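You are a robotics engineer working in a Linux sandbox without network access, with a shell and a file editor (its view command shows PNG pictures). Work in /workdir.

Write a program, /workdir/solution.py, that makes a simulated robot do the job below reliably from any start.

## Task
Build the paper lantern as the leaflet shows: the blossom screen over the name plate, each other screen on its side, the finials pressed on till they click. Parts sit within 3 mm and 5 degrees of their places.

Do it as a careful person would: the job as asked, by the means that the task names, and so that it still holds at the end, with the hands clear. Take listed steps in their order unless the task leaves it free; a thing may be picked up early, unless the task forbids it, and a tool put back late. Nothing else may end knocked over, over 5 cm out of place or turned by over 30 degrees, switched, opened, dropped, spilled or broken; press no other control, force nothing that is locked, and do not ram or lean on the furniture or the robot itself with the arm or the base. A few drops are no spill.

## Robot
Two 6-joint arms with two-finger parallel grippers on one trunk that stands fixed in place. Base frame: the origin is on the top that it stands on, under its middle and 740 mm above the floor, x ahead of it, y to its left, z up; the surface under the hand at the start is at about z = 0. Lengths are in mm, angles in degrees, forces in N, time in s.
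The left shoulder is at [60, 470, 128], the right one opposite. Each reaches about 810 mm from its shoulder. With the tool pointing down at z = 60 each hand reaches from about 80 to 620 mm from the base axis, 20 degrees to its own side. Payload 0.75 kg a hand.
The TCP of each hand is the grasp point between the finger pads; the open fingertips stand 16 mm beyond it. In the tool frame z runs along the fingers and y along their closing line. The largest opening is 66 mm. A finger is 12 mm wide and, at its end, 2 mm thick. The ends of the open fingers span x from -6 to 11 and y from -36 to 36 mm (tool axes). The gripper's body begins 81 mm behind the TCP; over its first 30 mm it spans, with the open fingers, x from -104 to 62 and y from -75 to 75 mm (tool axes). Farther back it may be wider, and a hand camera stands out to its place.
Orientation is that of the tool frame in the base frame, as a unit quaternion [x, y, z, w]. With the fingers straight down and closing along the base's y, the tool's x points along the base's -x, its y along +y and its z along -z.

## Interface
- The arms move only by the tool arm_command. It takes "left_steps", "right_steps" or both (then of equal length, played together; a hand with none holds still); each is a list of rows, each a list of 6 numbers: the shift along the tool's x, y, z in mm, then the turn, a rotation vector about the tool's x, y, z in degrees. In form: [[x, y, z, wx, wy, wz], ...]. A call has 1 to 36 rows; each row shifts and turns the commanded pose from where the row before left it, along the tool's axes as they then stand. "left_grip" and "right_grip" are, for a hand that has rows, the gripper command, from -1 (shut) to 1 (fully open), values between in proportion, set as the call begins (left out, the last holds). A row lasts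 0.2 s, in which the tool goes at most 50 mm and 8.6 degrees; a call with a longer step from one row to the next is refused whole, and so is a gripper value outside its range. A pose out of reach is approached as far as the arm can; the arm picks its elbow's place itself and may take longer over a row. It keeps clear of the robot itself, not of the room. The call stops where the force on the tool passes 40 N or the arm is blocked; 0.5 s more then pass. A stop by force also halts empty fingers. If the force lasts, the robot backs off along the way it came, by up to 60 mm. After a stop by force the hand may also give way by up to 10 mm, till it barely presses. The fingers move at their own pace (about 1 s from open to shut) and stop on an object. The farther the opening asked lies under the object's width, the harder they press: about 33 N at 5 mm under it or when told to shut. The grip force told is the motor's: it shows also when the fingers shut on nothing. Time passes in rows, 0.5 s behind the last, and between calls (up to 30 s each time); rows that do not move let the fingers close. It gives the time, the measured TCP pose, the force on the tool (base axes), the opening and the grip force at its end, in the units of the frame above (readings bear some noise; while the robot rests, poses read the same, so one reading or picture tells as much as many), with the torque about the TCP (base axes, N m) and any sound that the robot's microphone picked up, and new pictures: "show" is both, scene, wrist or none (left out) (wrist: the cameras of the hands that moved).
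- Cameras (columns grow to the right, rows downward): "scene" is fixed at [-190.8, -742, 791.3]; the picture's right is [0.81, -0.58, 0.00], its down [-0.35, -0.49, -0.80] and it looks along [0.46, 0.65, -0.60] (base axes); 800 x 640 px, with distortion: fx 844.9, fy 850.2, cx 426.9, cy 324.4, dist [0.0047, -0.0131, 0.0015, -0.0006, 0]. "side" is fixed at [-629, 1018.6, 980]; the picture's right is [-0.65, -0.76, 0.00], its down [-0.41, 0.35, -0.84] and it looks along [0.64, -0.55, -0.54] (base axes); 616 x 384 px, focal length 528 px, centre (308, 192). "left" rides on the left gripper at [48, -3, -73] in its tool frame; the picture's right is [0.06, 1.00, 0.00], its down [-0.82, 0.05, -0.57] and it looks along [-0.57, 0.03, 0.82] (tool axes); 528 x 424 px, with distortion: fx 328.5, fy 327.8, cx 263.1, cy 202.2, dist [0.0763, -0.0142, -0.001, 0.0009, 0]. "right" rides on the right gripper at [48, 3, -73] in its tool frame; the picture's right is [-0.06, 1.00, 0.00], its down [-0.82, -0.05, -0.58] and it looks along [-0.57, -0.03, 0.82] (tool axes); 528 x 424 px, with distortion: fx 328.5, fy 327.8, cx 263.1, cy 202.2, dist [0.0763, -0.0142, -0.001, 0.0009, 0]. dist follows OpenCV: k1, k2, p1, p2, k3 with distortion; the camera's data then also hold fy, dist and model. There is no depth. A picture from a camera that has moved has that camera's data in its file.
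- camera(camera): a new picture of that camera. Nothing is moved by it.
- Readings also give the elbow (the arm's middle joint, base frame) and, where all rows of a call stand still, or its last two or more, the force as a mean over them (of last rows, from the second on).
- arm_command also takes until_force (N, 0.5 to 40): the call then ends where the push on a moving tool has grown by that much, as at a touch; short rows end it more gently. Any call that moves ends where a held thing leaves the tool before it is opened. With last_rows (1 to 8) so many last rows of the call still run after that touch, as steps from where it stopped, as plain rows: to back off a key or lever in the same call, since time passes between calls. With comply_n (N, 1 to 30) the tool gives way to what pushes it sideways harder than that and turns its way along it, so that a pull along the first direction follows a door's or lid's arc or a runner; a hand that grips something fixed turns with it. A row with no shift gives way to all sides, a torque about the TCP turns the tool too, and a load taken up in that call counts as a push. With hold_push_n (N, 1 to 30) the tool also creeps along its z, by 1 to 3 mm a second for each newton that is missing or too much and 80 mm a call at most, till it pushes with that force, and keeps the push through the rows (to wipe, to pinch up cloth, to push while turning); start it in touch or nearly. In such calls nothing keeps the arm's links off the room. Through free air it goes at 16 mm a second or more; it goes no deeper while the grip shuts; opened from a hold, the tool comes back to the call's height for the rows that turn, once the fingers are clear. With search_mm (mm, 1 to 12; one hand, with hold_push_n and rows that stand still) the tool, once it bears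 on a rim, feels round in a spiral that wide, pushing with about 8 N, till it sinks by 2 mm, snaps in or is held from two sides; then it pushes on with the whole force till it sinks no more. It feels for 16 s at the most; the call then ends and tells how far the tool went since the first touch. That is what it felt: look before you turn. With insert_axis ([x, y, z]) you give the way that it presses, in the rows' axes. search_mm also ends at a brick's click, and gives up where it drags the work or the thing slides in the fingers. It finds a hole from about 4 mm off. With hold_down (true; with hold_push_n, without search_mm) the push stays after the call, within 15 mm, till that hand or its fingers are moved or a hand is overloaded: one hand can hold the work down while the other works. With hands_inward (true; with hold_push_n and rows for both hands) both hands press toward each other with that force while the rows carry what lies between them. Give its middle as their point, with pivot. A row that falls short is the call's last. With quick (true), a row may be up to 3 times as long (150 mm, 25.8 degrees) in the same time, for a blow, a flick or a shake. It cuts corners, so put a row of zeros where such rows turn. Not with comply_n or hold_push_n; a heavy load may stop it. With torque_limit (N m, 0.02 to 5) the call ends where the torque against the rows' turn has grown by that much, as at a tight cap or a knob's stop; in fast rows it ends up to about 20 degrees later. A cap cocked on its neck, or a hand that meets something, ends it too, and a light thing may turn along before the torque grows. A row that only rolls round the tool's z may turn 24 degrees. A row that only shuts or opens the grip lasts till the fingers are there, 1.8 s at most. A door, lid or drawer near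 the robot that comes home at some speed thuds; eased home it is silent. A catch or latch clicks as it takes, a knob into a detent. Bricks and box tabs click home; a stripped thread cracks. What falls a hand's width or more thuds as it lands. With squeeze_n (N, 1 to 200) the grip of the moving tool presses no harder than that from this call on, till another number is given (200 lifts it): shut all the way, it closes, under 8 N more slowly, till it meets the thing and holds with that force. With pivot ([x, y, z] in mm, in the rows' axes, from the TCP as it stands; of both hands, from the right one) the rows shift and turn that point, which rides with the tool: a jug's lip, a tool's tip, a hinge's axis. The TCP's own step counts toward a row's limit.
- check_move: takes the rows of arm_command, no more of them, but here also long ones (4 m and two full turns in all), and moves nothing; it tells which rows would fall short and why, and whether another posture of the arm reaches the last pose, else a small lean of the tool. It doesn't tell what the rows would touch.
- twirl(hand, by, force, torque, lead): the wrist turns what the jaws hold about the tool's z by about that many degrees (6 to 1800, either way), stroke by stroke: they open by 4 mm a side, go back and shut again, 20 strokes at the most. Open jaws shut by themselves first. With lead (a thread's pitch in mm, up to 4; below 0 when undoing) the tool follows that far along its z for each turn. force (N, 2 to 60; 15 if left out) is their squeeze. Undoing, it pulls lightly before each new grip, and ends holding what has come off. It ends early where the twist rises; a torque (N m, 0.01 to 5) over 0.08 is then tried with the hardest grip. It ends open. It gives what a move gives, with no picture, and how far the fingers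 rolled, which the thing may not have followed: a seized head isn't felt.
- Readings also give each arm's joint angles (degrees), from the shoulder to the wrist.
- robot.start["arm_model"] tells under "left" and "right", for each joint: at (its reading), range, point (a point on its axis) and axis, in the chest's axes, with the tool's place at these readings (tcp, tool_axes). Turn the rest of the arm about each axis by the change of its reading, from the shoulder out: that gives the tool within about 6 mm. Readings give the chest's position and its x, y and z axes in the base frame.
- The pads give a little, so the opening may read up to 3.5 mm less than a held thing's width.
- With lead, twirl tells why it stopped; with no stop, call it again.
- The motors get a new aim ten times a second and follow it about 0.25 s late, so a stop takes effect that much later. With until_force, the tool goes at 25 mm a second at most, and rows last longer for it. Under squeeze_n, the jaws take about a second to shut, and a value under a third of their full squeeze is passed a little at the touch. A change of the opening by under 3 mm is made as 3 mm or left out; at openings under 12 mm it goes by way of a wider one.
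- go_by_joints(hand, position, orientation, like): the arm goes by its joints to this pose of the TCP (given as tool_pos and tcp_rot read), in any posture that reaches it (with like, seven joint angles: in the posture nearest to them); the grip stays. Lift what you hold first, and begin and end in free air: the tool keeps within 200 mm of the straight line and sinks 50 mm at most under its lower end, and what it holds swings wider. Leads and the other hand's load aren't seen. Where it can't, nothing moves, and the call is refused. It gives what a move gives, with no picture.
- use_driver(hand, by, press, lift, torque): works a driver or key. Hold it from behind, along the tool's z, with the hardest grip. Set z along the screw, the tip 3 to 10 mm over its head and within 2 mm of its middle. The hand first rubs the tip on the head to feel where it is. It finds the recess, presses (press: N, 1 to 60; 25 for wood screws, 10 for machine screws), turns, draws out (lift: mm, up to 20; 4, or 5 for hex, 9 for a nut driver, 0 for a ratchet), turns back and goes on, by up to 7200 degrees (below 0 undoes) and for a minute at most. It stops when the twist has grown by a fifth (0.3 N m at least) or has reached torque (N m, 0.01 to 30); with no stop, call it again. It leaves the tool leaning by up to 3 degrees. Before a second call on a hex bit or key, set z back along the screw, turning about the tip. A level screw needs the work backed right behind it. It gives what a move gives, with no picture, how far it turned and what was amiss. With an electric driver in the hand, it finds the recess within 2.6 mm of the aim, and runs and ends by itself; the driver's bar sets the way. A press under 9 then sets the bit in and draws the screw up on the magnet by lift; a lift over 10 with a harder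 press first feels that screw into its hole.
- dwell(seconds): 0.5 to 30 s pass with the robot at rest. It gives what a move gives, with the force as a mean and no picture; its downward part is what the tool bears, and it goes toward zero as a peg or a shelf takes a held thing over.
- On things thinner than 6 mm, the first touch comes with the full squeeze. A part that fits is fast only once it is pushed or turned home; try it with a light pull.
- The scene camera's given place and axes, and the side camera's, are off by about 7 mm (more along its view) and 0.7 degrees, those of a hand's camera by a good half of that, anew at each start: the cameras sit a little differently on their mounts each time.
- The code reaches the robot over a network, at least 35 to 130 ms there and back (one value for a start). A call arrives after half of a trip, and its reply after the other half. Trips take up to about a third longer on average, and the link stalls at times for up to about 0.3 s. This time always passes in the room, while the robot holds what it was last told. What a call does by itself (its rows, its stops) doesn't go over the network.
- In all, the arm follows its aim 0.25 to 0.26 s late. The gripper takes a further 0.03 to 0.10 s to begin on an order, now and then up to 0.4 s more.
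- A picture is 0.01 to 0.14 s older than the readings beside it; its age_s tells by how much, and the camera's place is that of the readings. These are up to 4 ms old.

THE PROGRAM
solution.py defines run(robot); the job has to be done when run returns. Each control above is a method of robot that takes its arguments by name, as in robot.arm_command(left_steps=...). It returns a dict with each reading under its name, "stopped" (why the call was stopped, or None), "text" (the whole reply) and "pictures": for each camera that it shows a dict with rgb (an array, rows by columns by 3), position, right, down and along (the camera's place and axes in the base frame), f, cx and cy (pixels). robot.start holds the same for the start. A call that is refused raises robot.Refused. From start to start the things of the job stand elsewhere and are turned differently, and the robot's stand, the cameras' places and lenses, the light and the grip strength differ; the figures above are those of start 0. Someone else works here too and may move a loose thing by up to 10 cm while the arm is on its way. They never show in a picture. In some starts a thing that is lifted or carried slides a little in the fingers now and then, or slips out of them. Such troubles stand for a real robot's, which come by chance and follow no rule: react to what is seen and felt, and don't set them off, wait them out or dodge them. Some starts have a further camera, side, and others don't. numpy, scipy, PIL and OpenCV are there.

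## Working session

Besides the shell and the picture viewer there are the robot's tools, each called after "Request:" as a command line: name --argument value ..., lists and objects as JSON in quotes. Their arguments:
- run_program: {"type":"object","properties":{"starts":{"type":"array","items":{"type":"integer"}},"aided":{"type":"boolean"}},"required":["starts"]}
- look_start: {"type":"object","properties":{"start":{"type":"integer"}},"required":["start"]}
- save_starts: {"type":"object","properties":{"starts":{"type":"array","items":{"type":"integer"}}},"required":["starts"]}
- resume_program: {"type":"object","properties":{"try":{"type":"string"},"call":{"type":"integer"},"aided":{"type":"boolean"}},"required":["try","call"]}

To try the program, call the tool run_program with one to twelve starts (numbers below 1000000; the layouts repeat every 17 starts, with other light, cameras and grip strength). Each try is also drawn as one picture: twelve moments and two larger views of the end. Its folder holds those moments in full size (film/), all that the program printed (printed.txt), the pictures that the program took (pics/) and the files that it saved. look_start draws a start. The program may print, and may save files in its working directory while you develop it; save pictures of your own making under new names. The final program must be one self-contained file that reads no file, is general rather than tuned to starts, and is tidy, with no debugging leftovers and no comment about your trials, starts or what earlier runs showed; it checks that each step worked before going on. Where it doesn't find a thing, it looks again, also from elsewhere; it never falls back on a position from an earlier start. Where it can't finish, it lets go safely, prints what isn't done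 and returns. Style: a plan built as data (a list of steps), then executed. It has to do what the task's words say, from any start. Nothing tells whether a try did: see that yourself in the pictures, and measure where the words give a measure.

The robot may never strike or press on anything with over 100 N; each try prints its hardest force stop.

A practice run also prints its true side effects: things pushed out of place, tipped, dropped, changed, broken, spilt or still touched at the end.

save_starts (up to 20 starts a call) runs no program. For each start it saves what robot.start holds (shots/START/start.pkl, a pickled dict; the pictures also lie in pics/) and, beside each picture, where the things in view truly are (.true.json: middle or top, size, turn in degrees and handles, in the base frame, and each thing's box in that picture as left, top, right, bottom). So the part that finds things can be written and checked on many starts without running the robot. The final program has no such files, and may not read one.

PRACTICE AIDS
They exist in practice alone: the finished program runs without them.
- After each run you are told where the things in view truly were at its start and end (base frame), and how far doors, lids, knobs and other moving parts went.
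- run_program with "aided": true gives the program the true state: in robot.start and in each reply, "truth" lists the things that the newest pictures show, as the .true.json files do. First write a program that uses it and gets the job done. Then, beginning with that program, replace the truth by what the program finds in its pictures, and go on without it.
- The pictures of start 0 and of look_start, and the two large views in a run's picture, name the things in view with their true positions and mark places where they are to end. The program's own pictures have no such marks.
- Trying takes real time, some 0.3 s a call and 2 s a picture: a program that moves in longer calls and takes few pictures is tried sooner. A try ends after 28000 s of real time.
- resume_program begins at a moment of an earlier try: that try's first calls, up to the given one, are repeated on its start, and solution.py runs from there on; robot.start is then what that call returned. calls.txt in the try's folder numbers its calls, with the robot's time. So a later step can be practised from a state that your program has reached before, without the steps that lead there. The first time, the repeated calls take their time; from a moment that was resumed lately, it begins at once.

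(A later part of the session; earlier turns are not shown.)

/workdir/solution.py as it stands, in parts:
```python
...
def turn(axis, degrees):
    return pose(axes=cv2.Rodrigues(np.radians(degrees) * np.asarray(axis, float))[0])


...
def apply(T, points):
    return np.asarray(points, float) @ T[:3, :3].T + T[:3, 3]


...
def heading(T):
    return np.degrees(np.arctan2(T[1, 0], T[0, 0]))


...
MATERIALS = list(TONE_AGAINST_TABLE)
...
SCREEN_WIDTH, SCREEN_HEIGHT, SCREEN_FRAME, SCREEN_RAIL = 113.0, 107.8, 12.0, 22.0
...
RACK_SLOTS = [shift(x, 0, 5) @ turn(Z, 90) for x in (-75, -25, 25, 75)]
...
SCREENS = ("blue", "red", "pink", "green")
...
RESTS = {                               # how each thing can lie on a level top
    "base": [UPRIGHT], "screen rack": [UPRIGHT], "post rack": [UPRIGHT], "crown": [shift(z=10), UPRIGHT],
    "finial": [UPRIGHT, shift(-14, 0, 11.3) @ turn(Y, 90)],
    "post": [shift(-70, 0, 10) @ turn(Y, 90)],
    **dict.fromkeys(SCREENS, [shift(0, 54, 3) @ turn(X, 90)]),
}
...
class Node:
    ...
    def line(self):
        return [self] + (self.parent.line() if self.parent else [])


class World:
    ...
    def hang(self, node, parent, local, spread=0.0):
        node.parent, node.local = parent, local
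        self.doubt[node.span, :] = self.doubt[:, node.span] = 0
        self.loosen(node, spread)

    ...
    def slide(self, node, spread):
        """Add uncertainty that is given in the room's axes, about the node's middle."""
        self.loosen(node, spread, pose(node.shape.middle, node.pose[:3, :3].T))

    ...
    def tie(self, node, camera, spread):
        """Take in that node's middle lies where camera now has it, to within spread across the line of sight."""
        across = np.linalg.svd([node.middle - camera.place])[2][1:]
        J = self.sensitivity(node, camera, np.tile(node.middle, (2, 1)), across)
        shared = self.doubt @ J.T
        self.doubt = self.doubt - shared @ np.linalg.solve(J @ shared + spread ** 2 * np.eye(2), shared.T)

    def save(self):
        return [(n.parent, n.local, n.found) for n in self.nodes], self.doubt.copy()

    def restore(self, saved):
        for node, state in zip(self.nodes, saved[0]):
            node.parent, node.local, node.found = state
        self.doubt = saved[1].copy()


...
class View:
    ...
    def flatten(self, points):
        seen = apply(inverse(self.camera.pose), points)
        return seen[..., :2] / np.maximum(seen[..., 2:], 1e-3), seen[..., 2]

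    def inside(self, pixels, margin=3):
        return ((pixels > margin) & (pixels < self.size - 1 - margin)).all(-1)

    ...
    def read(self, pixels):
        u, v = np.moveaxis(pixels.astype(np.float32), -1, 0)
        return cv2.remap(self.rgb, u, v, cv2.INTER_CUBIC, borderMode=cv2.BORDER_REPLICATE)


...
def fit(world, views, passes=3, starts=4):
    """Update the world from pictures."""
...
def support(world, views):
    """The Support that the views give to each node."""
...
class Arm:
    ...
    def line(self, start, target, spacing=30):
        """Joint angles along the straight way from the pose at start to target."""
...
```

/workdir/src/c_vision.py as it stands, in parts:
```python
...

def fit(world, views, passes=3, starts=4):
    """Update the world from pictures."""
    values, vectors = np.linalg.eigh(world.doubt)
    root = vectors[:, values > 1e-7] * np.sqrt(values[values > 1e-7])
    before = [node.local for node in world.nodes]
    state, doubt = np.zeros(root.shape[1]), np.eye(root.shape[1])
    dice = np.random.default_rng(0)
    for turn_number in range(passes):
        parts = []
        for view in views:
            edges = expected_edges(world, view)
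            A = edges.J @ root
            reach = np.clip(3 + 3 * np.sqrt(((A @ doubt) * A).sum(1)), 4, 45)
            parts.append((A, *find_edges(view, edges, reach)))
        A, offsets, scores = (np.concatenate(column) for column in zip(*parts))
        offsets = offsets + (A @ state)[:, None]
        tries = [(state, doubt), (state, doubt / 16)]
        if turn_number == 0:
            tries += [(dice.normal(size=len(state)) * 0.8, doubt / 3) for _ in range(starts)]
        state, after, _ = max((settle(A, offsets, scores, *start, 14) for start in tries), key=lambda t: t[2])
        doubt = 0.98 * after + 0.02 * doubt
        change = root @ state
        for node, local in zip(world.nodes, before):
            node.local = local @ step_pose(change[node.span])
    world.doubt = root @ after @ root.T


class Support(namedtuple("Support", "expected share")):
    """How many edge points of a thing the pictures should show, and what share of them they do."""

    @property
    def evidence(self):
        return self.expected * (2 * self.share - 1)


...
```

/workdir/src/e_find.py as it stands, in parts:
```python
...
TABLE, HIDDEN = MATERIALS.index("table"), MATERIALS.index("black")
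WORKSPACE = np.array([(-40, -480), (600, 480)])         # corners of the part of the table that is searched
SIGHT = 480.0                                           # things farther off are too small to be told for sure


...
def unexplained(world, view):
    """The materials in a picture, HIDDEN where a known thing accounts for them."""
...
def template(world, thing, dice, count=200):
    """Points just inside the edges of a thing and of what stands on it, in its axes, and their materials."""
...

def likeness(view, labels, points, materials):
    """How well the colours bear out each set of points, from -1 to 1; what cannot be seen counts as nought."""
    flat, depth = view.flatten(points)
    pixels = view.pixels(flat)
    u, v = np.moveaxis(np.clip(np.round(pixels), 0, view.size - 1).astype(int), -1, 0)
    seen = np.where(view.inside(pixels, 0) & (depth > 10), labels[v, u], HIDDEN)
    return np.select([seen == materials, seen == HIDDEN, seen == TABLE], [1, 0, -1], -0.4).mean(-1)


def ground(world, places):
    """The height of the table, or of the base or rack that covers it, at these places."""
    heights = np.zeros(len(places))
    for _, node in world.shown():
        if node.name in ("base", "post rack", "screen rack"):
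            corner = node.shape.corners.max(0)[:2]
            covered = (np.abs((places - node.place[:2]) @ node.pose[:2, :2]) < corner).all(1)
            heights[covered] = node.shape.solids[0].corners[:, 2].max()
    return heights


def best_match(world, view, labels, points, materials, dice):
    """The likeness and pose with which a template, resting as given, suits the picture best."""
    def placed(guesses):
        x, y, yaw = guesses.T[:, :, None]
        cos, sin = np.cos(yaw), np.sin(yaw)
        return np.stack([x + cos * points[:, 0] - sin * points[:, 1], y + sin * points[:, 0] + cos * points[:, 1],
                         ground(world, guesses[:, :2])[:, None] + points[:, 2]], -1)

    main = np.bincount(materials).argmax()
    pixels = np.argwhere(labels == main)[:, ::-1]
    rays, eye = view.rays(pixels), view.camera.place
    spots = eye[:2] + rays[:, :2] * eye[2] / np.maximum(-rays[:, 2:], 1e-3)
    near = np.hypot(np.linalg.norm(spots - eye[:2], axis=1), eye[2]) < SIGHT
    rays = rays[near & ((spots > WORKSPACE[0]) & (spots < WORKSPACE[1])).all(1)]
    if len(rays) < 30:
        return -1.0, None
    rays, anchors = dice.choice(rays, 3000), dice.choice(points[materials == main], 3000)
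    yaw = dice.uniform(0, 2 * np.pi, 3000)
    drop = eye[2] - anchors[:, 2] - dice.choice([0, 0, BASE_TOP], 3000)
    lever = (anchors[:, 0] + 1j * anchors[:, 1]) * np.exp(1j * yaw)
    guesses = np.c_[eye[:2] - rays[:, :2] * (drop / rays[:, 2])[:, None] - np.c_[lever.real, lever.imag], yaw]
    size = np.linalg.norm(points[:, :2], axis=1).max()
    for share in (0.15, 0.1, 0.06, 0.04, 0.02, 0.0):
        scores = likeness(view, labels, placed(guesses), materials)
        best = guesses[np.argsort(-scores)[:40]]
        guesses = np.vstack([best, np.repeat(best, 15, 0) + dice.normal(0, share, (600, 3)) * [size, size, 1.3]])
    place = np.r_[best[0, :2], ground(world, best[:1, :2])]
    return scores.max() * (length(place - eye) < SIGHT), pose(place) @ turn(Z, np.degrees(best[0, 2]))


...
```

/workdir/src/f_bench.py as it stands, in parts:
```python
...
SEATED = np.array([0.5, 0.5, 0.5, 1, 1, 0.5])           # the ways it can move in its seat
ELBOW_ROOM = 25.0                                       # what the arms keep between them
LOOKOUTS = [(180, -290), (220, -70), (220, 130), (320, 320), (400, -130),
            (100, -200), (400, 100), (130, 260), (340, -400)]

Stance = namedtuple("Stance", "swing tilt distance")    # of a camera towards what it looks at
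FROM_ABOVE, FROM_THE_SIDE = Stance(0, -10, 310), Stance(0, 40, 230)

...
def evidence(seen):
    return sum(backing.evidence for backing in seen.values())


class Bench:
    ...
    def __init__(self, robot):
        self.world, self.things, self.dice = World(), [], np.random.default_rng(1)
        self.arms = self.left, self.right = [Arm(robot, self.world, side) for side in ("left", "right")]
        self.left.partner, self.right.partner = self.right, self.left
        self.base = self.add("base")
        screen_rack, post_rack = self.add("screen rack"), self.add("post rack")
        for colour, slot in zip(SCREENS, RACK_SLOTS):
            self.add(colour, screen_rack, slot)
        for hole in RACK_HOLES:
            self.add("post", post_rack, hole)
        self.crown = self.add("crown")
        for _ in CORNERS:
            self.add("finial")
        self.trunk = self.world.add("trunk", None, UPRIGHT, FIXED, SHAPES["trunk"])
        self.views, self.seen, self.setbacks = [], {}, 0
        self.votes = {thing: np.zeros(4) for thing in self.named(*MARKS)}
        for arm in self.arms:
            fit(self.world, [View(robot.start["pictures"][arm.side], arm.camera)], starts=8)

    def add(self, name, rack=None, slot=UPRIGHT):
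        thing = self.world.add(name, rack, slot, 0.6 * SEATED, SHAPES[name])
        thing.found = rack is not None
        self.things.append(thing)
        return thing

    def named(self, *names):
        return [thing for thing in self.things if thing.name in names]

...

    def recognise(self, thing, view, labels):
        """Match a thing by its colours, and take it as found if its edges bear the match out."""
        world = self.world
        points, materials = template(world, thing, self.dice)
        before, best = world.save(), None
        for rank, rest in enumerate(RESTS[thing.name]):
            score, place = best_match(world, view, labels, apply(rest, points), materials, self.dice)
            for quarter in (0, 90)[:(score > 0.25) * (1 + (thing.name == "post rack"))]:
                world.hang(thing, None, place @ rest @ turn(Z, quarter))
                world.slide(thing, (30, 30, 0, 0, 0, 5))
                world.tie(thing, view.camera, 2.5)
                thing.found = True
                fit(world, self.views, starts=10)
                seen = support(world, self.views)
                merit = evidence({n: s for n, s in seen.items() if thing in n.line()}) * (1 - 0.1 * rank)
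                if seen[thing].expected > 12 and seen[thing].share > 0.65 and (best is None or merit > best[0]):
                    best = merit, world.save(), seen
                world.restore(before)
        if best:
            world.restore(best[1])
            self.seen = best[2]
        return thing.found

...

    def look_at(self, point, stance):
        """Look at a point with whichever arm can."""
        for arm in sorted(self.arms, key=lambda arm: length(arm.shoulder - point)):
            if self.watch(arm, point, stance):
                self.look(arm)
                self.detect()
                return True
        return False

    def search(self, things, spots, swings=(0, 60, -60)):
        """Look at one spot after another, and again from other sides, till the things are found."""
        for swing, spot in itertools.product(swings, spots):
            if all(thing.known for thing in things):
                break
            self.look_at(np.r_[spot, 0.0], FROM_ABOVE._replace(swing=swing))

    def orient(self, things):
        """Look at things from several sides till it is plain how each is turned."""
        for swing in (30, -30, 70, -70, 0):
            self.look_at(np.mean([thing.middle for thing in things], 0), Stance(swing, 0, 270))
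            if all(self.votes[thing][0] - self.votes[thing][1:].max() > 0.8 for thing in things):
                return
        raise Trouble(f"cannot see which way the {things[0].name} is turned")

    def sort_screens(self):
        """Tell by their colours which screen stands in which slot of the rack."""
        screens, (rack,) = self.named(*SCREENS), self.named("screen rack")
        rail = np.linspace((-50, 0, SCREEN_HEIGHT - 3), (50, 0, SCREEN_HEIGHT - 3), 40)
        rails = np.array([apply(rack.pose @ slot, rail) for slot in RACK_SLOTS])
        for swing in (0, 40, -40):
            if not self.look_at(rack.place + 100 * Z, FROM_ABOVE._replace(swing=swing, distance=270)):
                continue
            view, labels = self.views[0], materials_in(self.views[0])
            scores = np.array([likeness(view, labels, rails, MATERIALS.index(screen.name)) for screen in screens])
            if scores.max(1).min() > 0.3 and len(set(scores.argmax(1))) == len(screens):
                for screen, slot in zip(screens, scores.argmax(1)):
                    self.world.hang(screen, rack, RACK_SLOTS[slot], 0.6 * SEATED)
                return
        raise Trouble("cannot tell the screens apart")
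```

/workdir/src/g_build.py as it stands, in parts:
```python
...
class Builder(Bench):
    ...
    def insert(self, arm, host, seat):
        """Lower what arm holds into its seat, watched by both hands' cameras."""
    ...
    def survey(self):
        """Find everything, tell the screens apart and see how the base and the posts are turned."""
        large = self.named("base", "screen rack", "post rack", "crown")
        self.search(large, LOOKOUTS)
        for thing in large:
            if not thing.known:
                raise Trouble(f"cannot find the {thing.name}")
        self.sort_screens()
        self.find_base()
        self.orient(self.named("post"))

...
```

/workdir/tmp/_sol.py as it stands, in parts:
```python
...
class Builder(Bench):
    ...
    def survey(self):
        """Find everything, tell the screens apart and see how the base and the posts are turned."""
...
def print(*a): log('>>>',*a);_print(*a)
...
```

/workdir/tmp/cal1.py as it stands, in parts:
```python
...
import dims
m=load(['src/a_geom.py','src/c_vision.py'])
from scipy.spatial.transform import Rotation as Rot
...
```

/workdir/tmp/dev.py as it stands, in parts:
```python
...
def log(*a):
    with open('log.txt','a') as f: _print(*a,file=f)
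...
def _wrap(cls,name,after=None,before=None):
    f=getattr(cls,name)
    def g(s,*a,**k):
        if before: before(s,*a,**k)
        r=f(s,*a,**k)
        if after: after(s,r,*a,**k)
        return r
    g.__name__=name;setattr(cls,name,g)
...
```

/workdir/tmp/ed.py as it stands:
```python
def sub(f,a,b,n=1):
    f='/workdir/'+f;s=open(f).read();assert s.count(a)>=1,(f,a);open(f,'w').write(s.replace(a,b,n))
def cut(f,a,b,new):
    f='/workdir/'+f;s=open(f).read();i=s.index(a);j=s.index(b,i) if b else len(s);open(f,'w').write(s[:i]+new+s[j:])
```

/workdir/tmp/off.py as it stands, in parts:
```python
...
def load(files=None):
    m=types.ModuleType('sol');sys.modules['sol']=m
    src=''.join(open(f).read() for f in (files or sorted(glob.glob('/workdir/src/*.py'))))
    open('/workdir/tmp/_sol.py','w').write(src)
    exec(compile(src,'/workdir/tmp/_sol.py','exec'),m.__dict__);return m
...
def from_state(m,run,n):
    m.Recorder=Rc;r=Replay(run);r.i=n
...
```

View /workdir/tmp/a.png

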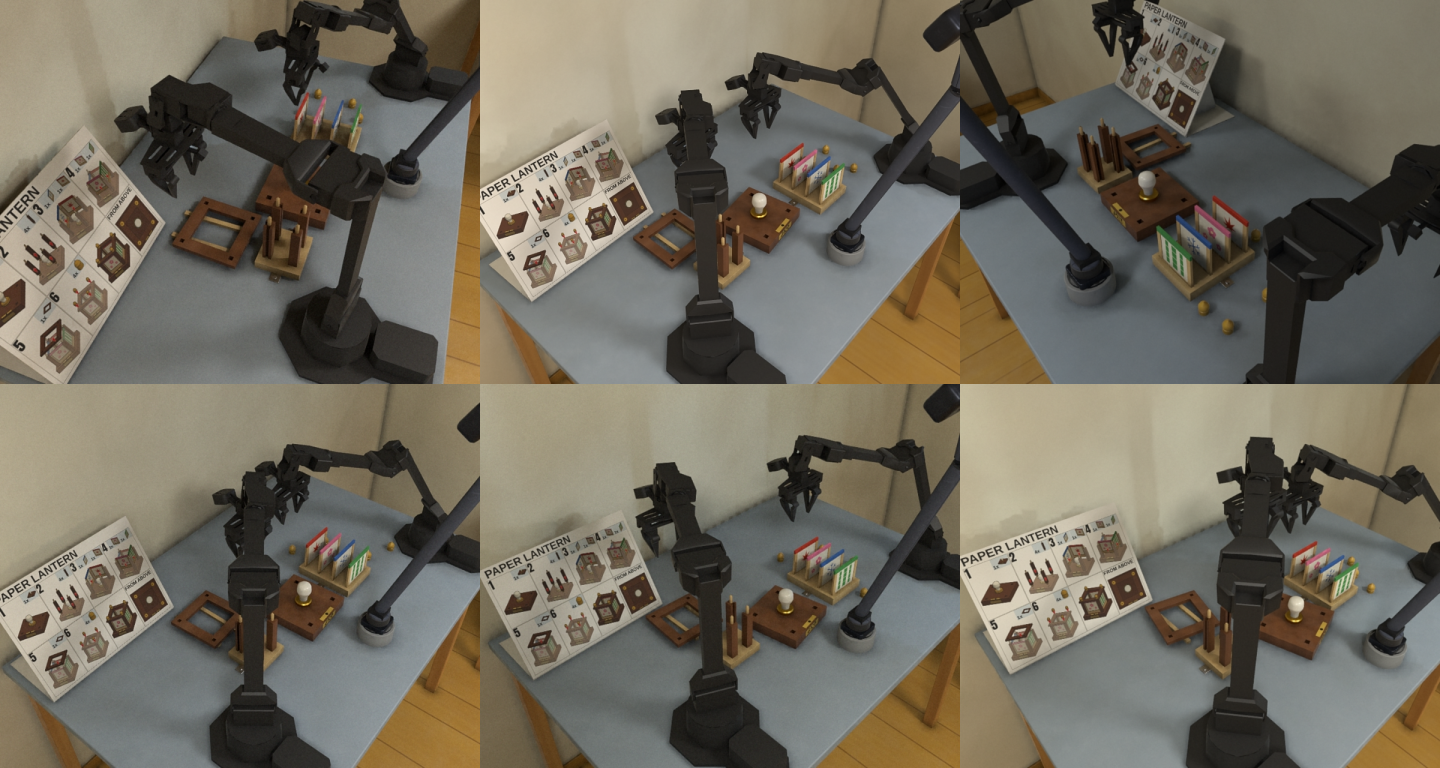

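```bash
cd /workdir && python3 - <<'E'
import sys;sys.path.insert(0,'tmp')
from ed import *
sub('src/e_find.py','''SIGHT = 480.0                                           # things farther off are too small to be told for sure
''','''SIGHT = 520.0                                           # things farther off are too small to be told for sure
RAILS = [MATERIALS.index(colour) for colour in SCREENS]

AGREEMENT = np.where(np.eye(len(MATERIALS)), 1, -0.4)   # of the material seen (row) with the one expected (column)
AGREEMENT[np.ix_(RAILS, RAILS)] = 1                     # the screens may stand in any order
AGREEMENT[MATERIALS.index("walnut"), MATERIALS.index("pine")] = 0.3     # pine in the shade
AGREEMENT[TABLE], AGREEMENT[HIDDEN] = -1, 0
''')
cut('src/e_find.py','def likeness(','def ground(','''def labels_at(view, labels, points):
    """The material seen in the direction of each point."""
    flat, depth = view.flatten(points)
    pixels = view.pixels(flat)
    u, v = np.moveaxis(np.clip(np.round(pixels), 0, view.size - 1).astype(int), -1, 0)
    return np.where(view.inside(pixels, 0) & (depth > 10), labels[v, u], HIDDEN)


''')
sub('src/e_find.py','''"""The likeness and pose with which a template, resting as given, suits the picture best."""''','''"""How well (up to 1) a template, resting as given, suits the picture's colours at best, and its pose then."""''')
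sub('src/e_find.py','scores = likeness(view, labels, placed(guesses), materials)','scores = AGREEMENT[labels_at(view, labels, placed(guesses)), materials].mean(1)')
sub('src/f_bench.py','''LOOKOUTS = [(180, -290), (220, -70), (220, 130), (320, 320), (400, -130),
            (100, -200), (400, 100), (130, 260), (340, -400)]''','''LOOKOUTS = [(220, -290), (240, -110), (230, 110), (280, 300), (400, -130),
            (100, -200), (400, 100), (130, 260), (420, 330), (340, -400)]''')
sub('src/f_bench.py','FROM_ABOVE, FROM_THE_SIDE = Stance(0, -10, 310), Stance(0, 40, 230)','FROM_AFAR, FROM_ABOVE, FROM_THE_SIDE = Stance(0, -10, 390), Stance(0, -10, 310), Stance(0, 40, 230)')
sub('src/f_bench.py','self.views, self.seen, self.setbacks = [], {}, 0','self.views, self.seen, self.glimpses, self.setbacks = [], {}, {}, 0')
cut('src/f_bench.py','    def recognise(','    def look_at(','''    def sort_screens(self, rack, view, labels):
        """Tell by their colours which screen stands in which slot of the rack; tells whether that was plain."""
        band = list(itertools.product(range(-50, 51, 5), range(-12, 13, 2), [SCREEN_HEIGHT - 3]))
        seen = labels_at(view, labels, np.array([apply(rack.pose @ slot, band) for slot in RACK_SLOTS]))
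        shares = np.array([(seen == rail).mean(1) for rail in RAILS])
        for screen, slot in zip(self.named(*SCREENS), shares.argmax(1)):
            self.world.hang(screen, rack, RACK_SLOTS[slot], 0.6 * SEATED)
        return shares.max(1).min() > 0.1 and len(set(shares.argmax(1))) == len(SCREENS)

    def bear_out(self, thing, place, view, labels):
        """Put thing at place and fit it; gives the evidence of the edges if it and all that it holds show well."""
        world = self.world
        world.hang(thing, None, place)
        world.slide(thing, (30, 30, 0, 0, 0, 5))
        world.tie(thing, view.camera, 2.5)
        thing.found = True
        if thing.name == "screen rack" and not self.sort_screens(thing, view, labels):
            return 0
        fit(world, self.views, starts=10)
        self.seen = support(world, self.views)
        family = {node: seen for node, seen in self.seen.items() if thing in node.line()}
        plain = all(seen.expected > 12 and seen.share > (0.65 if node is thing else 0.5) for node, seen in family.items())
        return evidence(family) * plain

    def recognise(self, thing, view, labels):
        """Match a thing by its colours; it is found if its edges bear the match out, else only glimpsed."""
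        world = self.world
        points, materials = template(world, thing, self.dice)
        before = world.save()
        best = 0, before, self.seen
        for rank, rest in enumerate(RESTS[thing.name]):
            score, place = best_match(world, view, labels, apply(rest, points), materials, self.dice)
            if score > 0.2:
                self.glimpses.setdefault(thing, apply(place @ rest, points).mean(0))
            for quarter in (0, 90)[:(score > 0.35) * (1 + (thing.name == "post rack"))]:
                merit = self.bear_out(thing, place @ rest @ turn(Z, quarter), view, labels) * (1 - 0.1 * rank)
                if merit > best[0]:
                    best = merit, world.save(), self.seen
                world.restore(before)
        world.restore(best[1])
        self.seen = best[2]
        return thing.found

    def detect(self):
        """Look through the newest pictures for all that is missing, the large things first."""
        self.glimpses = {}
        for view in self.views:
            labels, absent = None, set()
            for thing in self.things:
                if not thing.found and thing.name not in absent:
                    labels = unexplained(self.world, view) if labels is None else labels
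                    if self.recognise(thing, view, labels):
                        labels = None
                    else:
                        absent.add(thing.name)

''')
cut('src/f_bench.py','        for swing, spot in itertools.product(swings, spots):','    def orient(','''        for swing, spot in itertools.product(swings, spots):
            if all(thing.known for thing in things):
                break
            self.look_at(np.r_[spot, 0.0], FROM_AFAR._replace(swing=swing))
            for thing, place in self.glimpses.items():
                if not thing.known and thing.name in (wanted.name for wanted in things):
                    self.look_at(place, FROM_ABOVE._replace(swing=swing))

''')
s=open('src/f_bench.py').read();i=s.rindex('    def sort_screens(self):');open('src/f_bench.py','w').write(s[:i].rstrip()+'\n')
sub('src/g_build.py','        self.sort_screens()\n','')
sub('src/g_build.py','Find everything, tell the screens apart and see','Find the large things and see')
E
cat >> tmp/dev.py <<'E'
_bm=best_match
def best_match(w,v,l,p,mat,d):
    o=_bm(w,v,l,p,mat,d)
    if o[0]>.1: log('   match',MATERIALS[np.bincount(mat).argmax()],round(o[0],2),o[1][:3,3],round(heading(o[1])))
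    return o
_wrap(Bench,'bear_out',lambda s,r,t,*a:log('   bear',t.name,round(r),t.place,' '.join(f'{n.name[:6]}:{a}/{b:.2f}' for n,(a,b) in s.seen.items() if t in n.line())))
E
cat tmp/e8.py; tmp/mk.sh tmp/dev.py tmp/e8.py; cp solution.py tmp/sol021.py
```

```text
PLAN=PLAN[:1]
```

Request:
run_program --starts '[11,12,1,5,7,9]' --aided true

```text
start 11: the program ran to its end; ended at 97 s after 38 calls; force stops 0; side effects: none; picture: runs/021_start11/film.png
truly, at the start (base frame, mm): lantern base middle [211.0, 52.0, 54.0], turned -87.0 degrees; grooved post middle [185.0, 292.0, 81.0], turned -90.0 degrees; grooved post middle [245.0, 292.0, 81.0], turned 0.0 degrees; grooved post middle [185.0, 237.0, 81.0], turned -90.0 degrees; grooved post middle [245.0, 237.0, 81.0], turned 180.0 degrees; pink blossom screen middle [250.0, -145.0, 59.0], turned -90.0 degrees; green bamboo screen middle [150.0, -145.0, 59.0], turned -90.0 degrees; red leaf screen middle [300.0, -145.0, 59.0], turned -90.0 degrees; blue snowflake screen middle [200.0, -145.0, 59.0], turned -90.0 degrees; crown frame middle [391.0, 254.0, 16.0], turned -86.0 degrees; finial middle [328.0, -251.0, 16.0], turned -154.0 degrees; finial middle [143.0, -364.0, 16.0], turned -163.0 degrees; finial middle [389.0, -146.0, 16.0], turned 165.0 degrees; finial middle [179.0, -274.0, 16.0], turned 170.0 degrees
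truly, at the end (base frame, mm): lantern base middle [211.0, 52.0, 54.0], turned -87.0 degrees; grooved post middle [185.0, 292.0, 81.0], turned -90.0 degrees; grooved post middle [245.0, 292.0, 81.0], turned 0.0 degrees; grooved post middle [185.0, 237.0, 81.0], turned -90.0 degrees; grooved post middle [245.0, 237.0, 81.0], turned 180.0 degrees; pink blossom screen middle [250.0, -145.0, 59.0], turned -90.0 degrees; green bamboo screen middle [150.0, -145.0, 59.0], turned -90.0 degrees; red leaf screen middle [300.0, -145.0, 59.0], turned -90.0 degrees; blue snowflake screen middle [200.0, -145.0, 59.0], turned -90.0 degrees; crown frame middle [391.0, 254.0, 16.0], turned -86.0 degrees; finial middle [328.0, -251.0, 16.0], turned -154.0 degrees; finial middle [143.0, -364.0, 16.0], turned -163.0 degrees; finial middle [389.0, -146.0, 16.0], turned 165.0 degrees; finial middle [179.0, -274.0, 16.0], turned 170.0 degrees; lantern leaflet middle [609.0, 490.0, 133.0], turned -90.0 degrees
find the parts: cannot see which way the base is turned
The lantern is built.

start 12: the program ran to its end; ended at 72 s after 30 calls; force stops 0; side effects: none; picture: runs/021_start12/film.png
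truly, at the start (base frame, mm): lantern base middle [194.0, 72.0, 54.0], turned -80.0 degrees; grooved post middle [185.0, 292.0, 81.0], turned -90.0 degrees; grooved post middle [245.0, 292.0, 81.0], turned 0.0 degrees; grooved post middle [185.0, 237.0, 81.0], turned -90.0 degrees; grooved post middle [245.0, 237.0, 81.0], turned 180.0 degrees; pink blossom screen middle [250.0, -145.0, 59.0], turned -90.0 degrees; green bamboo screen middle [150.0, -145.0, 59.0], turned -90.0 degrees; red leaf screen middle [300.0, -145.0, 59.0], turned -90.0 degrees; blue snowflake screen middle [200.0, -145.0, 59.0], turned -90.0 degrees; crown frame middle [390.0, 285.0, 16.0], turned -93.0 degrees; finial middle [97.0, -182.0, 16.0], turned -170.0 degrees; finial middle [403.0, -147.0, 16.0], turned -177.0 degrees; finial middle [335.0, -282.0, 16.0], turned 159.0 degrees; lantern leaflet middle [593.0, 489.0, 133.0], turned -89.0 degrees
truly, at the end (base frame, mm): lantern base middle [194.0, 72.0, 54.0], turned -80.0 degrees; grooved post middle [185.0, 292.0, 81.0], turned -90.0 degrees; grooved post middle [245.0, 292.0, 81.0], turned 0.0 degrees; grooved post middle [185.0, 237.0, 81.0], turned -90.0 degrees; grooved post middle [245.0, 237.0, 81.0], turned 180.0 degrees; pink blossom screen middle [250.0, -145.0, 59.0], turned -90.0 degrees; green bamboo screen middle [150.0, -145.0, 59.0], turned -90.0 degrees; red leaf screen middle [300.0, -145.0, 59.0], turned -90.0 degrees; blue snowflake screen middle [200.0, -145.0, 59.0], turned -90.0 degrees; crown frame middle [390.0, 285.0, 16.0], turned -93.0 degrees; finial middle [97.0, -182.0, 16.0], turned -170.0 degrees; finial middle [403.0, -147.0, 16.0], turned -177.0 degrees; finial middle [335.0, -282.0, 16.0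], turned 159.0 degrees; lantern leaflet middle [593.0, 489.0, 133.0], turned -89.0 degrees
The lantern is built.

start 1: the program ran to its end; ended at 72 s after 28 calls; force stops 0; side effects: none; picture: runs/021_start1/film.png
truly, at the start (base frame, mm): lantern base middle [234.0, 127.0, 54.0], turned -90.0 degrees; grooved post middle [185.0, 342.0, 81.0], turned -90.0 degrees; grooved post middle [245.0, 342.0, 81.0], turned 0.0 degrees; grooved post middle [185.0, 287.0, 81.0], turned -90.0 degrees; grooved post middle [245.0, 287.0, 81.0], turned 180.0 degrees; pink blossom screen middle [250.0, -95.0, 59.0], turned -90.0 degrees; green bamboo screen middle [150.0, -95.0, 59.0], turned -90.0 degrees; red leaf screen middle [300.0, -95.0, 59.0], turned -90.0 degrees; blue snowflake screen middle [200.0, -95.0, 59.0], turned -90.0 degrees; crown frame middle [379.0, 315.0, 16.0], turned -93.0 degrees; finial middle [152.0, -219.0, 16.0], turned 174.0 degrees; finial middle [187.0, -282.0, 16.0], turned 174.0 degrees; finial middle [318.0, -196.0, 16.0], turned -179.0 degrees; finial middle [298.0, -292.0, 16.0], turned -167.0 degrees; lantern leaflet middle [606.0, 540.0, 133.0], turned -89.0 degrees
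truly, at the end (base frame, mm): lantern base middle [234.0, 127.0, 54.0], turned -90.0 degrees; grooved post middle [185.0, 342.0, 81.0], turned -90.0 degrees; grooved post middle [245.0, 342.0, 81.0], turned 0.0 degrees; grooved post middle [185.0, 287.0, 81.0], turned -90.0 degrees; grooved post middle [245.0, 287.0, 81.0], turned 180.0 degrees; pink blossom screen middle [250.0, -95.0, 59.0], turned -90.0 degrees; green bamboo screen middle [150.0, -95.0, 59.0], turned -90.0 degrees; red leaf screen middle [300.0, -95.0, 59.0], turned -90.0 degrees; blue snowflake screen middle [200.0, -95.0, 59.0], turned -90.0 degrees; crown frame middle [379.0, 315.0, 16.0], turned -93.0 degrees; finial middle [152.0, -219.0, 16.0], turned 174.0 degrees; finial middle [187.0, -282.0, 16.0], turned 174.0 degrees; finial middle [318.0, -196.0, 16.0], turned -179.0 degrees; finial middle [298.0, -292.0, 16.0], turned -167.0 degrees; lantern leaflet middle [606.0, 540.0, 133.0], turned -89.0 degrees
The lantern is built.

start 5: the program ran to its end; ended at 76 s after 30 calls; force stops 0; side effects: none; picture: runs/021_start5/film.png
truly, at the start (base frame, mm): lantern base middle [236.0, 132.0, 54.0], turned -92.0 degrees; grooved post middle [185.0, 343.0, 81.0], turned -90.0 degrees; grooved post middle [245.0, 342.0, 81.0], turned 0.0 degrees; grooved post middle [185.0, 288.0, 81.0], turned -90.0 degrees; grooved post middle [245.0, 288.0, 81.0], turned 180.0 degrees; pink blossom screen middle [250.0, -95.0, 59.0], turned -90.0 degrees; green bamboo screen middle [150.0, -95.0, 59.0], turned -90.0 degrees; red leaf screen middle [300.0, -95.0, 59.0], turned -90.0 degrees; blue snowflake screen middle [200.0, -95.0, 59.0], turned -90.0 degrees;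 crown frame middle [372.0, 341.0, 16.0], turned -95.0 degrees; finial middle [141.0, -200.0, 16.0], turned -167.0 degrees; finial middle [149.0, -264.0, 16.0], turned 179.0 degrees; finial middle [361.0, -117.0, 16.0], turned 175.0 degrees; finial middle [261.0, -258.0, 16.0], turned -167.0 degrees; lantern leaflet middle [594.0, 532.0, 133.0], turned -92.0 degrees
truly, at the end (base frame, mm): lantern base middle [236.0, 132.0, 54.0], turned -92.0 degrees; grooved post middle [185.0, 343.0, 81.0], turned -90.0 degrees; grooved post middle [245.0, 342.0, 81.0], turned 0.0 degrees; grooved post middle [185.0, 288.0, 81.0], turned -90.0 degrees; grooved post middle [245.0, 288.0, 81.0], turned 180.0 degrees; pink blossom screen middle [250.0, -95.0, 59.0], turned -90.0 degrees; green bamboo screen middle [150.0, -95.0, 59.0], turned -90.0 degrees; red leaf screen middle [300.0, -95.0, 59.0], turned -90.0 degrees; blue snowflake screen middle [200.0, -95.0, 59.0], turned -90.0 degrees; crown frame middle [372.0, 341.0, 16.0], turned -95.0 degrees; finial middle [141.0, -200.0, 16.0], turned -167.0 degrees; finial middle [149.0, -264.0, 16.0], turned 179.0 degrees; finial middle [361.0, -117.0, 16.0], turned 175.0 degrees; finial middle [261.0, -258.0, 16.0], turned -167.0 degrees; lantern leaflet middle [594.0, 532.0, 133.0], turned -92.0 degrees
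The lantern is built.

start 7: the program ran to its end; ended at 88 s after 38 calls; force stops 0; side effects: none; picture: runs/021_start7/film.png
truly, at the start (base frame, mm): lantern base middle [168.0, 132.0, 54.0], turned -105.0 degrees; grooved post middle [185.0, 343.0, 81.0], turned -90.0 degrees; grooved post middle [245.0, 342.0, 81.0], turned 0.0 degrees; grooved post middle [185.0, 288.0, 81.0], turned -90.0 degrees; grooved post middle [245.0, 288.0, 81.0], turned 180.0 degrees; pink blossom screen middle [250.0, -95.0, 59.0], turned -90.0 degrees; green bamboo screen middle [150.0, -95.0, 59.0], turned -90.0 degrees; red leaf screen middle [300.0, -95.0, 59.0], turned -90.0 degrees; blue snowflake screen middle [200.0, -95.0, 59.0], turned -90.0 degrees; crown frame middle [382.0, 305.0, 16.0], turned -89.0 degrees; finial middle [104.0, -136.0, 16.0], turned -149.0 degrees; finial middle [222.0, -212.0, 16.0], turned -177.0 degrees; finial middle [359.0, -85.0, 16.0], turned -142.0 degrees; finial middle [382.0, -138.0, 16.0], turned 168.0 degrees; lantern leaflet middle [595.0, 536.0, 133.0], turned -87.0 degrees
truly, at the end (base frame, mm): lantern base middle [168.0, 132.0, 54.0], turned -105.0 degrees; grooved post middle [185.0, 343.0, 81.0], turned -90.0 degrees; grooved post middle [245.0, 342.0, 81.0], turned 0.0 degrees; grooved post middle [185.0, 288.0, 81.0], turned -90.0 degrees; grooved post middle [245.0, 288.0, 81.0], turned 180.0 degrees; pink blossom screen middle [250.0, -95.0, 59.0], turned -90.0 degrees; green bamboo screen middle [150.0, -95.0, 59.0], turned -90.0 degrees; red leaf screen middle [300.0, -95.0, 59.0], turned -90.0 degrees; blue snowflake screen middle [200.0, -95.0, 59.0], turned -90.0 degrees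; crown frame middle [382.0, 305.0, 16.0], turned -89.0 degrees; finial middle [104.0, -136.0, 16.0], turned -149.0 degrees; finial middle [222.0, -212.0, 16.0], turned -177.0 degrees; finial middle [359.0, -85.0, 16.0], turned -142.0 degrees; finial middle [382.0, -138.0, 16.0], turned 168.0 degrees; lantern leaflet middle [595.0, 536.0, 133.0], turned -87.0 degrees
The lantern is built.

start 9: the program ran to its end; ended at 82 s after 36 calls; force stops 0; side effects: none; picture: runs/021_start9/film.png
truly, at the start (base frame, mm): lantern base middle [190.0, 139.0, 54.0], turned -83.0 degrees; grooved post middle [185.0, 342.0, 81.0], turned -90.0 degrees; grooved post middle [245.0, 342.0, 81.0], turned 0.0 degrees; grooved post middle [185.0, 287.0, 81.0], turned -90.0 degrees; grooved post middle [245.0, 287.0, 81.0], turned 180.0 degrees; pink blossom screen middle [250.0, -95.0, 59.0], turned -90.0 degrees; green bamboo screen middle [150.0, -95.0, 59.0], turned -90.0 degrees; red leaf screen middle [300.0, -95.0, 59.0], turned -90.0 degrees; blue snowflake screen middle [200.0, -95.0, 59.0], turned -90.0 degrees; crown frame middle [395.0, 320.0, 16.0], turned -90.0 degrees; finial middle [119.0, -186.0, 16.0], turned 161.0 degrees; finial middle [103.0, -286.0, 16.0], turned -152.0 degrees; finial middle [359.0, -86.0, 16.0], turned -158.0 degrees; finial middle [389.0, -251.0, 16.0], turned -173.0 degrees; lantern leaflet middle [596.0, 534.0, 133.0], turned -88.0 degrees
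truly, at the end (base frame, mm): lantern base middle [190.0, 139.0, 54.0], turned -83.0 degrees; grooved post middle [185.0, 342.0, 81.0], turned -90.0 degrees; grooved post middle [245.0, 342.0, 81.0], turned 0.0 degrees; grooved post middle [185.0, 287.0, 81.0], turned -90.0 degrees; grooved post middle [245.0, 287.0, 81.0], turned 180.0 degrees; pink blossom screen middle [250.0, -95.0, 59.0], turned -90.0 degrees; green bamboo screen middle [150.0, -95.0, 59.0], turned -90.0 degrees; red leaf screen middle [300.0, -95.0, 59.0], turned -90.0 degrees; blue snowflake screen middle [200.0, -95.0, 59.0], turned -90.0 degrees; crown frame middle [395.0, 320.0, 16.0], turned -90.0 degrees; finial middle [119.0, -186.0, 16.0], turned 161.0 degrees; finial middle [103.0, -286.0, 16.0], turned -152.0 degrees; finial middle [359.0, -86.0, 16.0], turned -158.0 degrees; finial middle [389.0, -251.0, 16.0], turned -173.0 degrees; lantern leaflet middle [596.0, 534.0, 133.0], turned -88.0 degrees
The lantern is built.
```

```bash
cd /workdir && cut -c1-210 runs/021_start11/log.txt; grep -h -E "found|oriented" runs/021_start{12,1,5,7,9}/log.txt | grep -v finial | cut -c1-70 | head -40
```

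```text
===== 0 0 find the parts 1
watch right True [ 220. -290.    0.] [ 193.8 -324.   300. ] 10
look 2 r 
   match walnut 0.2 [187.59 -12.27   0.  ] 176
   match pine 0.35 [ 207.36 -120.89    0.  ] 3
   match walnut 0.35 [ 235.8 -150.     0. ] -16
   match walnut 0.26 [242.85 -46.74   0.  ] 112
   match gold 0.7 [ 157.86 -254.      0.  ] -102
   bear finial 22 [ 158.17 -255.93    0.  ] finial:22/1.00
   match gold 0.44 [ 159.98 -254.86    0.  ] 141
   bear finial 14 [ 168.94 -265.29   11.3 ] finial:18/0.89
found finial [ 158.17 -255.93   16.  ] -102 0 finial:22/1.00
   match gold 0.61 [ 305.63 -234.      0.  ] 101
   bear finial 10 [ 309.4  -235.32    0.  ] finial:22/0.73
   match gold 0.42 [ 312.26 -233.04    0.  ] -144
   bear finial 0 [ 323.39 -226.9    11.3 ] finial:17/0.53
found finial [ 309.4  -235.32   16.  ] 101 0 finial:22/0.95 finial:22/0.73
   match gold 0.47 [ 122.2  -349.44    0.  ] -128
   bear finial 0 [ 123.75 -350.25    0.  ] finial:8/1.00
   match gold 0.41 [ 119.18 -351.09    0.  ] 32
   bear finial 0 [ 109.79 -358.75   11.3 ] finial:7/0.57
watch right True [186.62 -10.49  22.46] [181.78 -41.05 250.34] 9
look 4 r 
   match walnut 0.71 [193.07  59.31   0.  ] -87
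   bear base 180 [212.9   49.16   0.  ] base:290/0.81
found base [212.9   49.16  53.96] -89 0 base:290/0.81
   match pine 0.24 [ 215.66 -146.44    0.  ] 176
   match walnut 0.62 [224.3  253.72   0.  ] -96
   bear post rack 0 [233.06 257.51   0.  ] post r:78/0.65 post:20/0.95 post:28/0.46 post:66/0.71 post:82/0.68
   bear post rack 0 [237.5  259.57  -0.  ] post r:81/0.94 post:45/0.91 post:3/1.00 post:74/0.92 post:29/1.00
   match walnut 0.79 [402.09 245.78   0.  ] 177
   bear crown 223 [404.37 243.31  10.  ] crown:249/0.95
found crown [404.37 243.31  16.  ] -179 0 base:286/0.81 crown:249/0.95
   match gold 0.7 [ 381.79 -156.52    0.  ] -108
   bear finial 21 [ 384.35 -156.65    0.  ] finial:29/0.86
   match gold 0.64 [ 383.89 -156.82    0.  ] -16
   bear finial 22 [ 374.46 -152.16   11.3 ] finial:30/0.87
found finial [ 384.35 -156.65   16.  ] -109 0 base:286/0.81 crown:249/0.95 finial:29/0.86
watch right True [ 208.04 -121.3    41.57] [ 200.55 -150.26  252.92] 11
look 6 r base:221/0.99 crown:145/0.92 finial:34/0.91
   match pine 0.47 [ 226.76 -148.23    0.  ] 179
   bear screen rack 370 [ 228.31 -148.88    0.  ] screen:82/0.91 blue:48/0.98 red:111/0.97 pink:141/0.91 green:98/0.68
found screen rack [ 228.31 -148.88   12.5 ] 179 0 base:221/1.00 screen r:82/0.91 blue:48/0.98 red:111/0.97 pink:141/0.91 green:98/0.68 crown:143/0.92 finial:35/0.91
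   match walnut 0.24 [ 196.39 -158.56   25.  ] -176
watch right True [ 234.87 -151.51   78.96] [ 225.25 -178.19  288.78] 11
look 8 r base:149/0.99 screen r:92/0.90 blue:103/0.88 red:124/0.81 pink:48/0.73 green:106/0.83 crown:191/0.87 finial:30/0.80 finial:14/0.86
   match pine 0.15 [ 257.67 -164.23   25.  ] 100
watch right True [ 240. -110.    0.] [ 221.15 -154.76  293.36] 10
look 10 r base:160/0.97 screen r:73/0.95 blue:49/1.00 red:124/0.87 pink:74/0.65 green:101/0.83 crown:220/0.88 finial:32/0.81
watch left True [230. 110.   0.] [212.4 156.4 300.4] 10
look 13 l base:221/0.40 screen r:84/0.92 blue:35/0.66 red:89/0.66 pink:40/0.82 crown:226/0.31 finial:8/0.75 finial:16/1.00
   match walnut 0.29 [278.11 242.77   0.  ] -107
   match gold 0.56 [195.32  57.58  33.3 ] -175
   bear finial 0 [194.15  57.17  33.3 ] finial:23/0.04
   match gold 0.5 [196.34  58.63  33.3 ] -99
   bear finial 0 [199.28  73.24  44.6 ] finial:26/0.00
watch left True [275.82 243.26  83.09] [255.9  262.82 302.08] 10
look 15 l base:125/0.68 screen r:15/0.73 red:9/0.11 crown:174/0.39 finial:11/1.00
   match walnut 0.67 [224.54 259.04   0.  ] 178
   bear post rack 137 [221.66 258.81  -0.  ] post r:53/1.00 post:24/0.83 post:31/0.94 post:20/0.75 post:53/0.79
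   bear post rack 0 [223.49 261.23  -0.  ] post r:62/0.61 post:15/0.60 post:46/0.72 post:57/0.86 post:34/0.59
found post rack [221.66 258.81  10.75] -180 0 base:127/0.68 screen r:15/0.80 post rac:53/1.00 red:8/0.12 post:24/0.83 post:31/0.94 post:20/0.75 post:53/0.79 crown:168/0.40 finial:11/1.00
   match gold 0.3 [138.12  51.74   0.  ] 15
   match gold 0.31 [139.06  41.37   0.  ] 128
watch left True [236.87  46.11  53.96] [182.53 108.88 217.21] 11
look 17 l base:251/0.41 screen r:75/0.93 red:99/0.96 pink:87/0.95 crown:85/0.46 finial:16/1.00
   match gold 0.57 [195.36  50.46  33.3 ] 43
   bear finial 0 [194.42  50.14  33.3 ] finial:38/0.08
   match gold 0.56 [196.77  45.2   33.3 ] -57
   bear finial 0 [190.06  56.57  44.6 ] finial:41/0.10
watch left True [232.95  48.03  53.96] [257.81 132.13 216.69] 9
look 19 l base:284/0.95 screen r:129/0.93 blue:54/0.76 red:38/0.92 pink:41/0.93 green:81/0.89 finial:8/1.00
watch left True [218.73  48.09  53.96] [164.79 109.8  209.89] 10
look 21 l base:285/0.89 screen r:70/0.90 blue:37/0.84 red:99/0.98 pink:110/0.95 crown:58/0.38 finial:15/1.00
watch left True [215.38  49.21  53.96] [288.12  92.25 216.88] 10
look 23 l base:218/0.93 screen r:95/1.00 post rac:33/0.55 blue:46/0.83 red:27/0.93 green:100/0.96 post:13/0.38
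watch left True [212.76  51.46  53.96] [190.26 129.34 212.35] 10
look 25 l base:277/0.92 screen r:115/0.93 blue:39/0.87 red:89/0.91 pink:80/0.91 green:42/0.83 crown:19/0.37 finial:19/1.00 finial:17/1.00
>>> find the parts: cannot see which way the base is turned
watch left True [212.62  51.39  53.96] [160.87 121.34 215.36] 10
look 29 l base:275/0.87 screen r:71/0.92 blue:67/0.91 red:99/0.99 pink:103/0.96 crown:60/0.38 finial:15/1.00
watch left True [212.21  51.51  53.96] [214.75 137.79 216.81] 10
look 31 l base:256/0.94 screen r:128/0.95 blue:36/0.92 red:80/0.81 pink:37/0.89 green:54/0.59 finial:12/1.00 finial:15/1.00
oriented [('base', array([212.,  52.]), -87, array([ 0.69, -1.03, -1.35, -0.45]))]
watch left True [209.95 265.01  80.5 ] [168.58 295.46 255.  ] 0
look 33 l base:155/1.00 post rac:113/0.95 post:79/0.62 post:102/0.75 post:81/0.64 post:103/0.69 crown:210/0.39 finial:10/1.00
   match gold 0.14 [249.92 235.79  21.5 ] -84
   match gold 0.14 [249.48 238.78  21.5 ] -99
watch left True [213.23 265.49  80.5 ] [221.01 319.76 253.58] 0
look 35 l base:192/0.95 screen r:69/0.93 post rac:96/0.98 blue:38/1.00 red:28/0.75 pink:24/0.88 green:22/0.77 post:83/0.73 post:71/0.86 post:75/0.71 post:40/0.88 crown:116/0.36 finial:7/0.86 finial:12/1.00
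   match gold 0.14 [183.25 289.85  21.5 ] -69
   match gold 0.1 [189.77 279.58  21.5 ] 73
watch left True [214.8  267.01  80.47] [163.32 248.27 252.52] 0
look 37 l base:90/0.99 post rac:111/0.97 post:73/0.85 post:62/0.71 post:88/0.78 post:61/0.87 crown:149/0.37
oriented [('post', array([245., 294.]), 0, array([ 1.49,  0.44, -1.17, -0.12])), ('post', array([245., 239.]), -180, array([ 2.12,  0.28, -0.77,  1.07])), ('post', array([185., 294.]), -90, array([ 1.65,  0.3 ,
===== 37 -1 draw the hands clear 33
>>> The lantern is built.
found post rack [218.45 268.36  10.75] 0 0 base:81/0.95 post rac:37/1.
oriented [('base', array([196.,  76.]), -80, array([ 0.57, -0.85, -1.2
oriented [('post', array([188., 241.]), -90, array([ 0.57, -0.38, -1.5
found crown [376.31 317.02  16.  ] 88 0 base:255/0.92 screen r:76/0.99
found post rack [215.48 315.76  10.75] 0 0 base:166/0.96 screen r:27/0
oriented [('base', array([235., 127.]), -90, array([ 1.29, -0.9 , -1.0
oriented [('post', array([186., 288.]), -90, array([ 1.23,  0.15, -1.7
found base [235.56 130.94  53.96] -93 0 base:156/0.94
found screen rack [220.11 -96.91  12.5 ] 179 0 base:156/0.94 screen r:
found crown [370.16 337.96  16.  ] 85 0 base:228/0.93 screen r:86/0.98
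found post rack [210.5  312.34  10.75] 0 0 base:190/0.99 post rac:61/0
oriented [('base', array([231., 129.]), -92, array([ 1.43, -0.6 , -1.0
oriented [('post', array([180., 284.]), -90, array([ 1.36,  0.15, -1.6
oriented [('base', array([165., 132.]), -104, array([ 0.51, -0.75, -1.
oriented [('post', array([180., 288.]), -89, array([ 1.38,  0.21, -1.6
oriented [('base', array([190., 143.]), -83, array([ 0.69, -0.73, -1.5
oriented [('post', array([184., 292.]), -89, array([ 1.35,  0.15, -1.7
```

```bash
cd /workdir && python3 - <<'E'
import sys;sys.path.insert(0,'tmp')
from ed import *
sub('src/c_vision.py','def fit(world, views, passes=3, starts=4):','''def likely_states(A, offsets, scores, count):
    """A few states to start from, found by breeding those that bring many edges near to the picture's."""
    dice = np.random.default_rng(0)
    some = dice.permutation(len(A))[:400]
    A, offsets, scores = A[some], offsets[some].astype(np.float32), scores[some].astype(np.float32)
    _, sizes, ways = np.linalg.svd(A / np.sqrt(len(A)), full_matrices=False)
    sizes, ways = sizes[sizes > 0.7], ways[sizes > 0.7]
    broods = dice.normal(size=(1, 600, len(ways)))
    for tolerance in (5, 4, 3, 2.5, 2):
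        miss = offsets - (broods @ ways @ A.T).astype(np.float32)[..., None]
        merits = np.log(0.1 + (scores * np.exp(-0.5 * (miss / tolerance) ** 2)).sum(3)).sum(2) - 2 * (broods ** 2).sum(2)
        best = broods[0, np.argsort(-merits[0])[:count]] if len(broods) == 1 else broods[range(count), merits.argmax(1)]
        broods = best[:, None] + dice.normal(size=(count, 50, len(ways))) * np.minimum(0.6 * tolerance / sizes, 0.4)
        broods[:, 0] = best
    return best @ ways


def fit(world, views, passes=3, starts=4):''')
sub('src/c_vision.py','''    dice = np.random.default_rng(0)
    for turn_number''','''    for turn_number''')
sub('src/c_vision.py','''        if turn_number == 0:
            tries += [(dice.normal(size=len(state)) * 0.8, doubt / 3) for _ in range(starts)]''','''        if turn_number == 0 and len(A):
            near = np.linalg.inv(np.eye(len(state)) + A.T @ A / len(A) / 2)
            tries += [(start, near) for start in likely_states(A, offsets, scores, starts)]''')
E
cat > tmp/t18.py <<'E'
from off import *
m=load(['/workdir/tmp/sol021.py']);m.log=lambda *a:None;m._draw=lambda s:None
src=open('/workdir/src/c_vision.py').read();new=src[src.index('def likely_states'):src.index('class Support')]
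old=m.fit;exec(new,m.__dict__);newfit=m.fit;m.fit=old
def both(w,v,**k):
    b=w.save();o=[]
    if sys._getframe(1).f_code.co_name=='look':
        t=time.time();newfit(w,v,**k);t=time.time()-t;e=m.support(w,v);w.restore(b)
        t0=time.time();old(w,v,**k);t0=time.time()-t0;e0=m.support(w,v)
        print(r.i,k,'old',round(m.evidence(e0)),round(t0,2),'new',round(m.evidence(e)),round(t,2), '<<<<' if abs(m.evidence(e0)-m.evidence(e))>40 else '')
    else: old(w,v,**k)
m.fit=both
for run in sys.argv[1:]:
    print(run);r,s,i=from_state(m,run,0);r.stop=21
    try: s.survey()
    except (Done,m.Trouble): pass
E
python3 tmp/t18.py 021_start11 021_start12 021_start7
```

```text
021_start11
2 {'starts': 6} old 116 0.13 new 116 0.14 
4 {'starts': 6} old 124 0.13 new 124 0.17 
6 {'starts': 6} old 466 0.23 new 466 0.28 
8 {'starts': 6} old 765 0.34 new 765 0.32 
10 {'starts': 6} old 801 0.37 new 801 0.42 
13 {'starts': 6} old -174 0.37 new 679 0.43 <<<<
13 {'starts': 14} old 560 0.57 new 670 0.61 <<<<
15 {'starts': 6} old 274 0.25 new 275 0.3 
15 {'starts': 14} old 270 0.38 new 270 0.45 
17 {'starts': 6} old 504 0.35 new 507 0.33 
17 {'starts': 14} old 683 0.5 new 683 0.56 
19 {'starts': 6} old 677 0.32 new 677 0.39 
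21 {'starts': 6} old 753 0.36 new 753 0.35 
021_start12
2 {'starts': 6} old 98 0.13 new 98 0.16 
4 {'starts': 6} old 132 0.12 new 132 0.13 
6 {'starts': 6} old 625 0.23 new 625 0.26 
8 {'starts': 6} old 591 0.31 new 591 0.33 
10 {'starts': 6} old 550 0.26 new 550 0.29 
12 {'starts': 6} old 742 0.3 new 742 0.32 
14 {'starts': 6} old 439 0.2 new 439 0.23 
16 {'starts': 6} old 380 0.21 new 380 0.23 
18 {'starts': 6} old 330 0.2 new 330 0.22 
20 {'starts': 6} old 585 0.27 new 583 0.32 
021_start7
2 {'starts': 6} old 103 0.12 new 103 0.13 
4 {'starts': 6} old 129 0.15 new 128 0.18 
6 {'starts': 6} old 612 0.3 new 612 0.34 
8 {'starts': 6} old 442 0.27 new 442 0.31 
10 {'starts': 6} old 624 0.29 new 624 0.27 
12 {'starts': 6} old 700 0.33 new 700 0.35 
15 {'starts': 6} old 607 0.34 new 607 0.36 
17 {'starts': 6} old 313 0.21 new 313 0.25 
19 {'starts': 6} old 371 0.18 new 371 0.22 
21 {'starts': 6} old 519 0.26 new 519 0.3 
```

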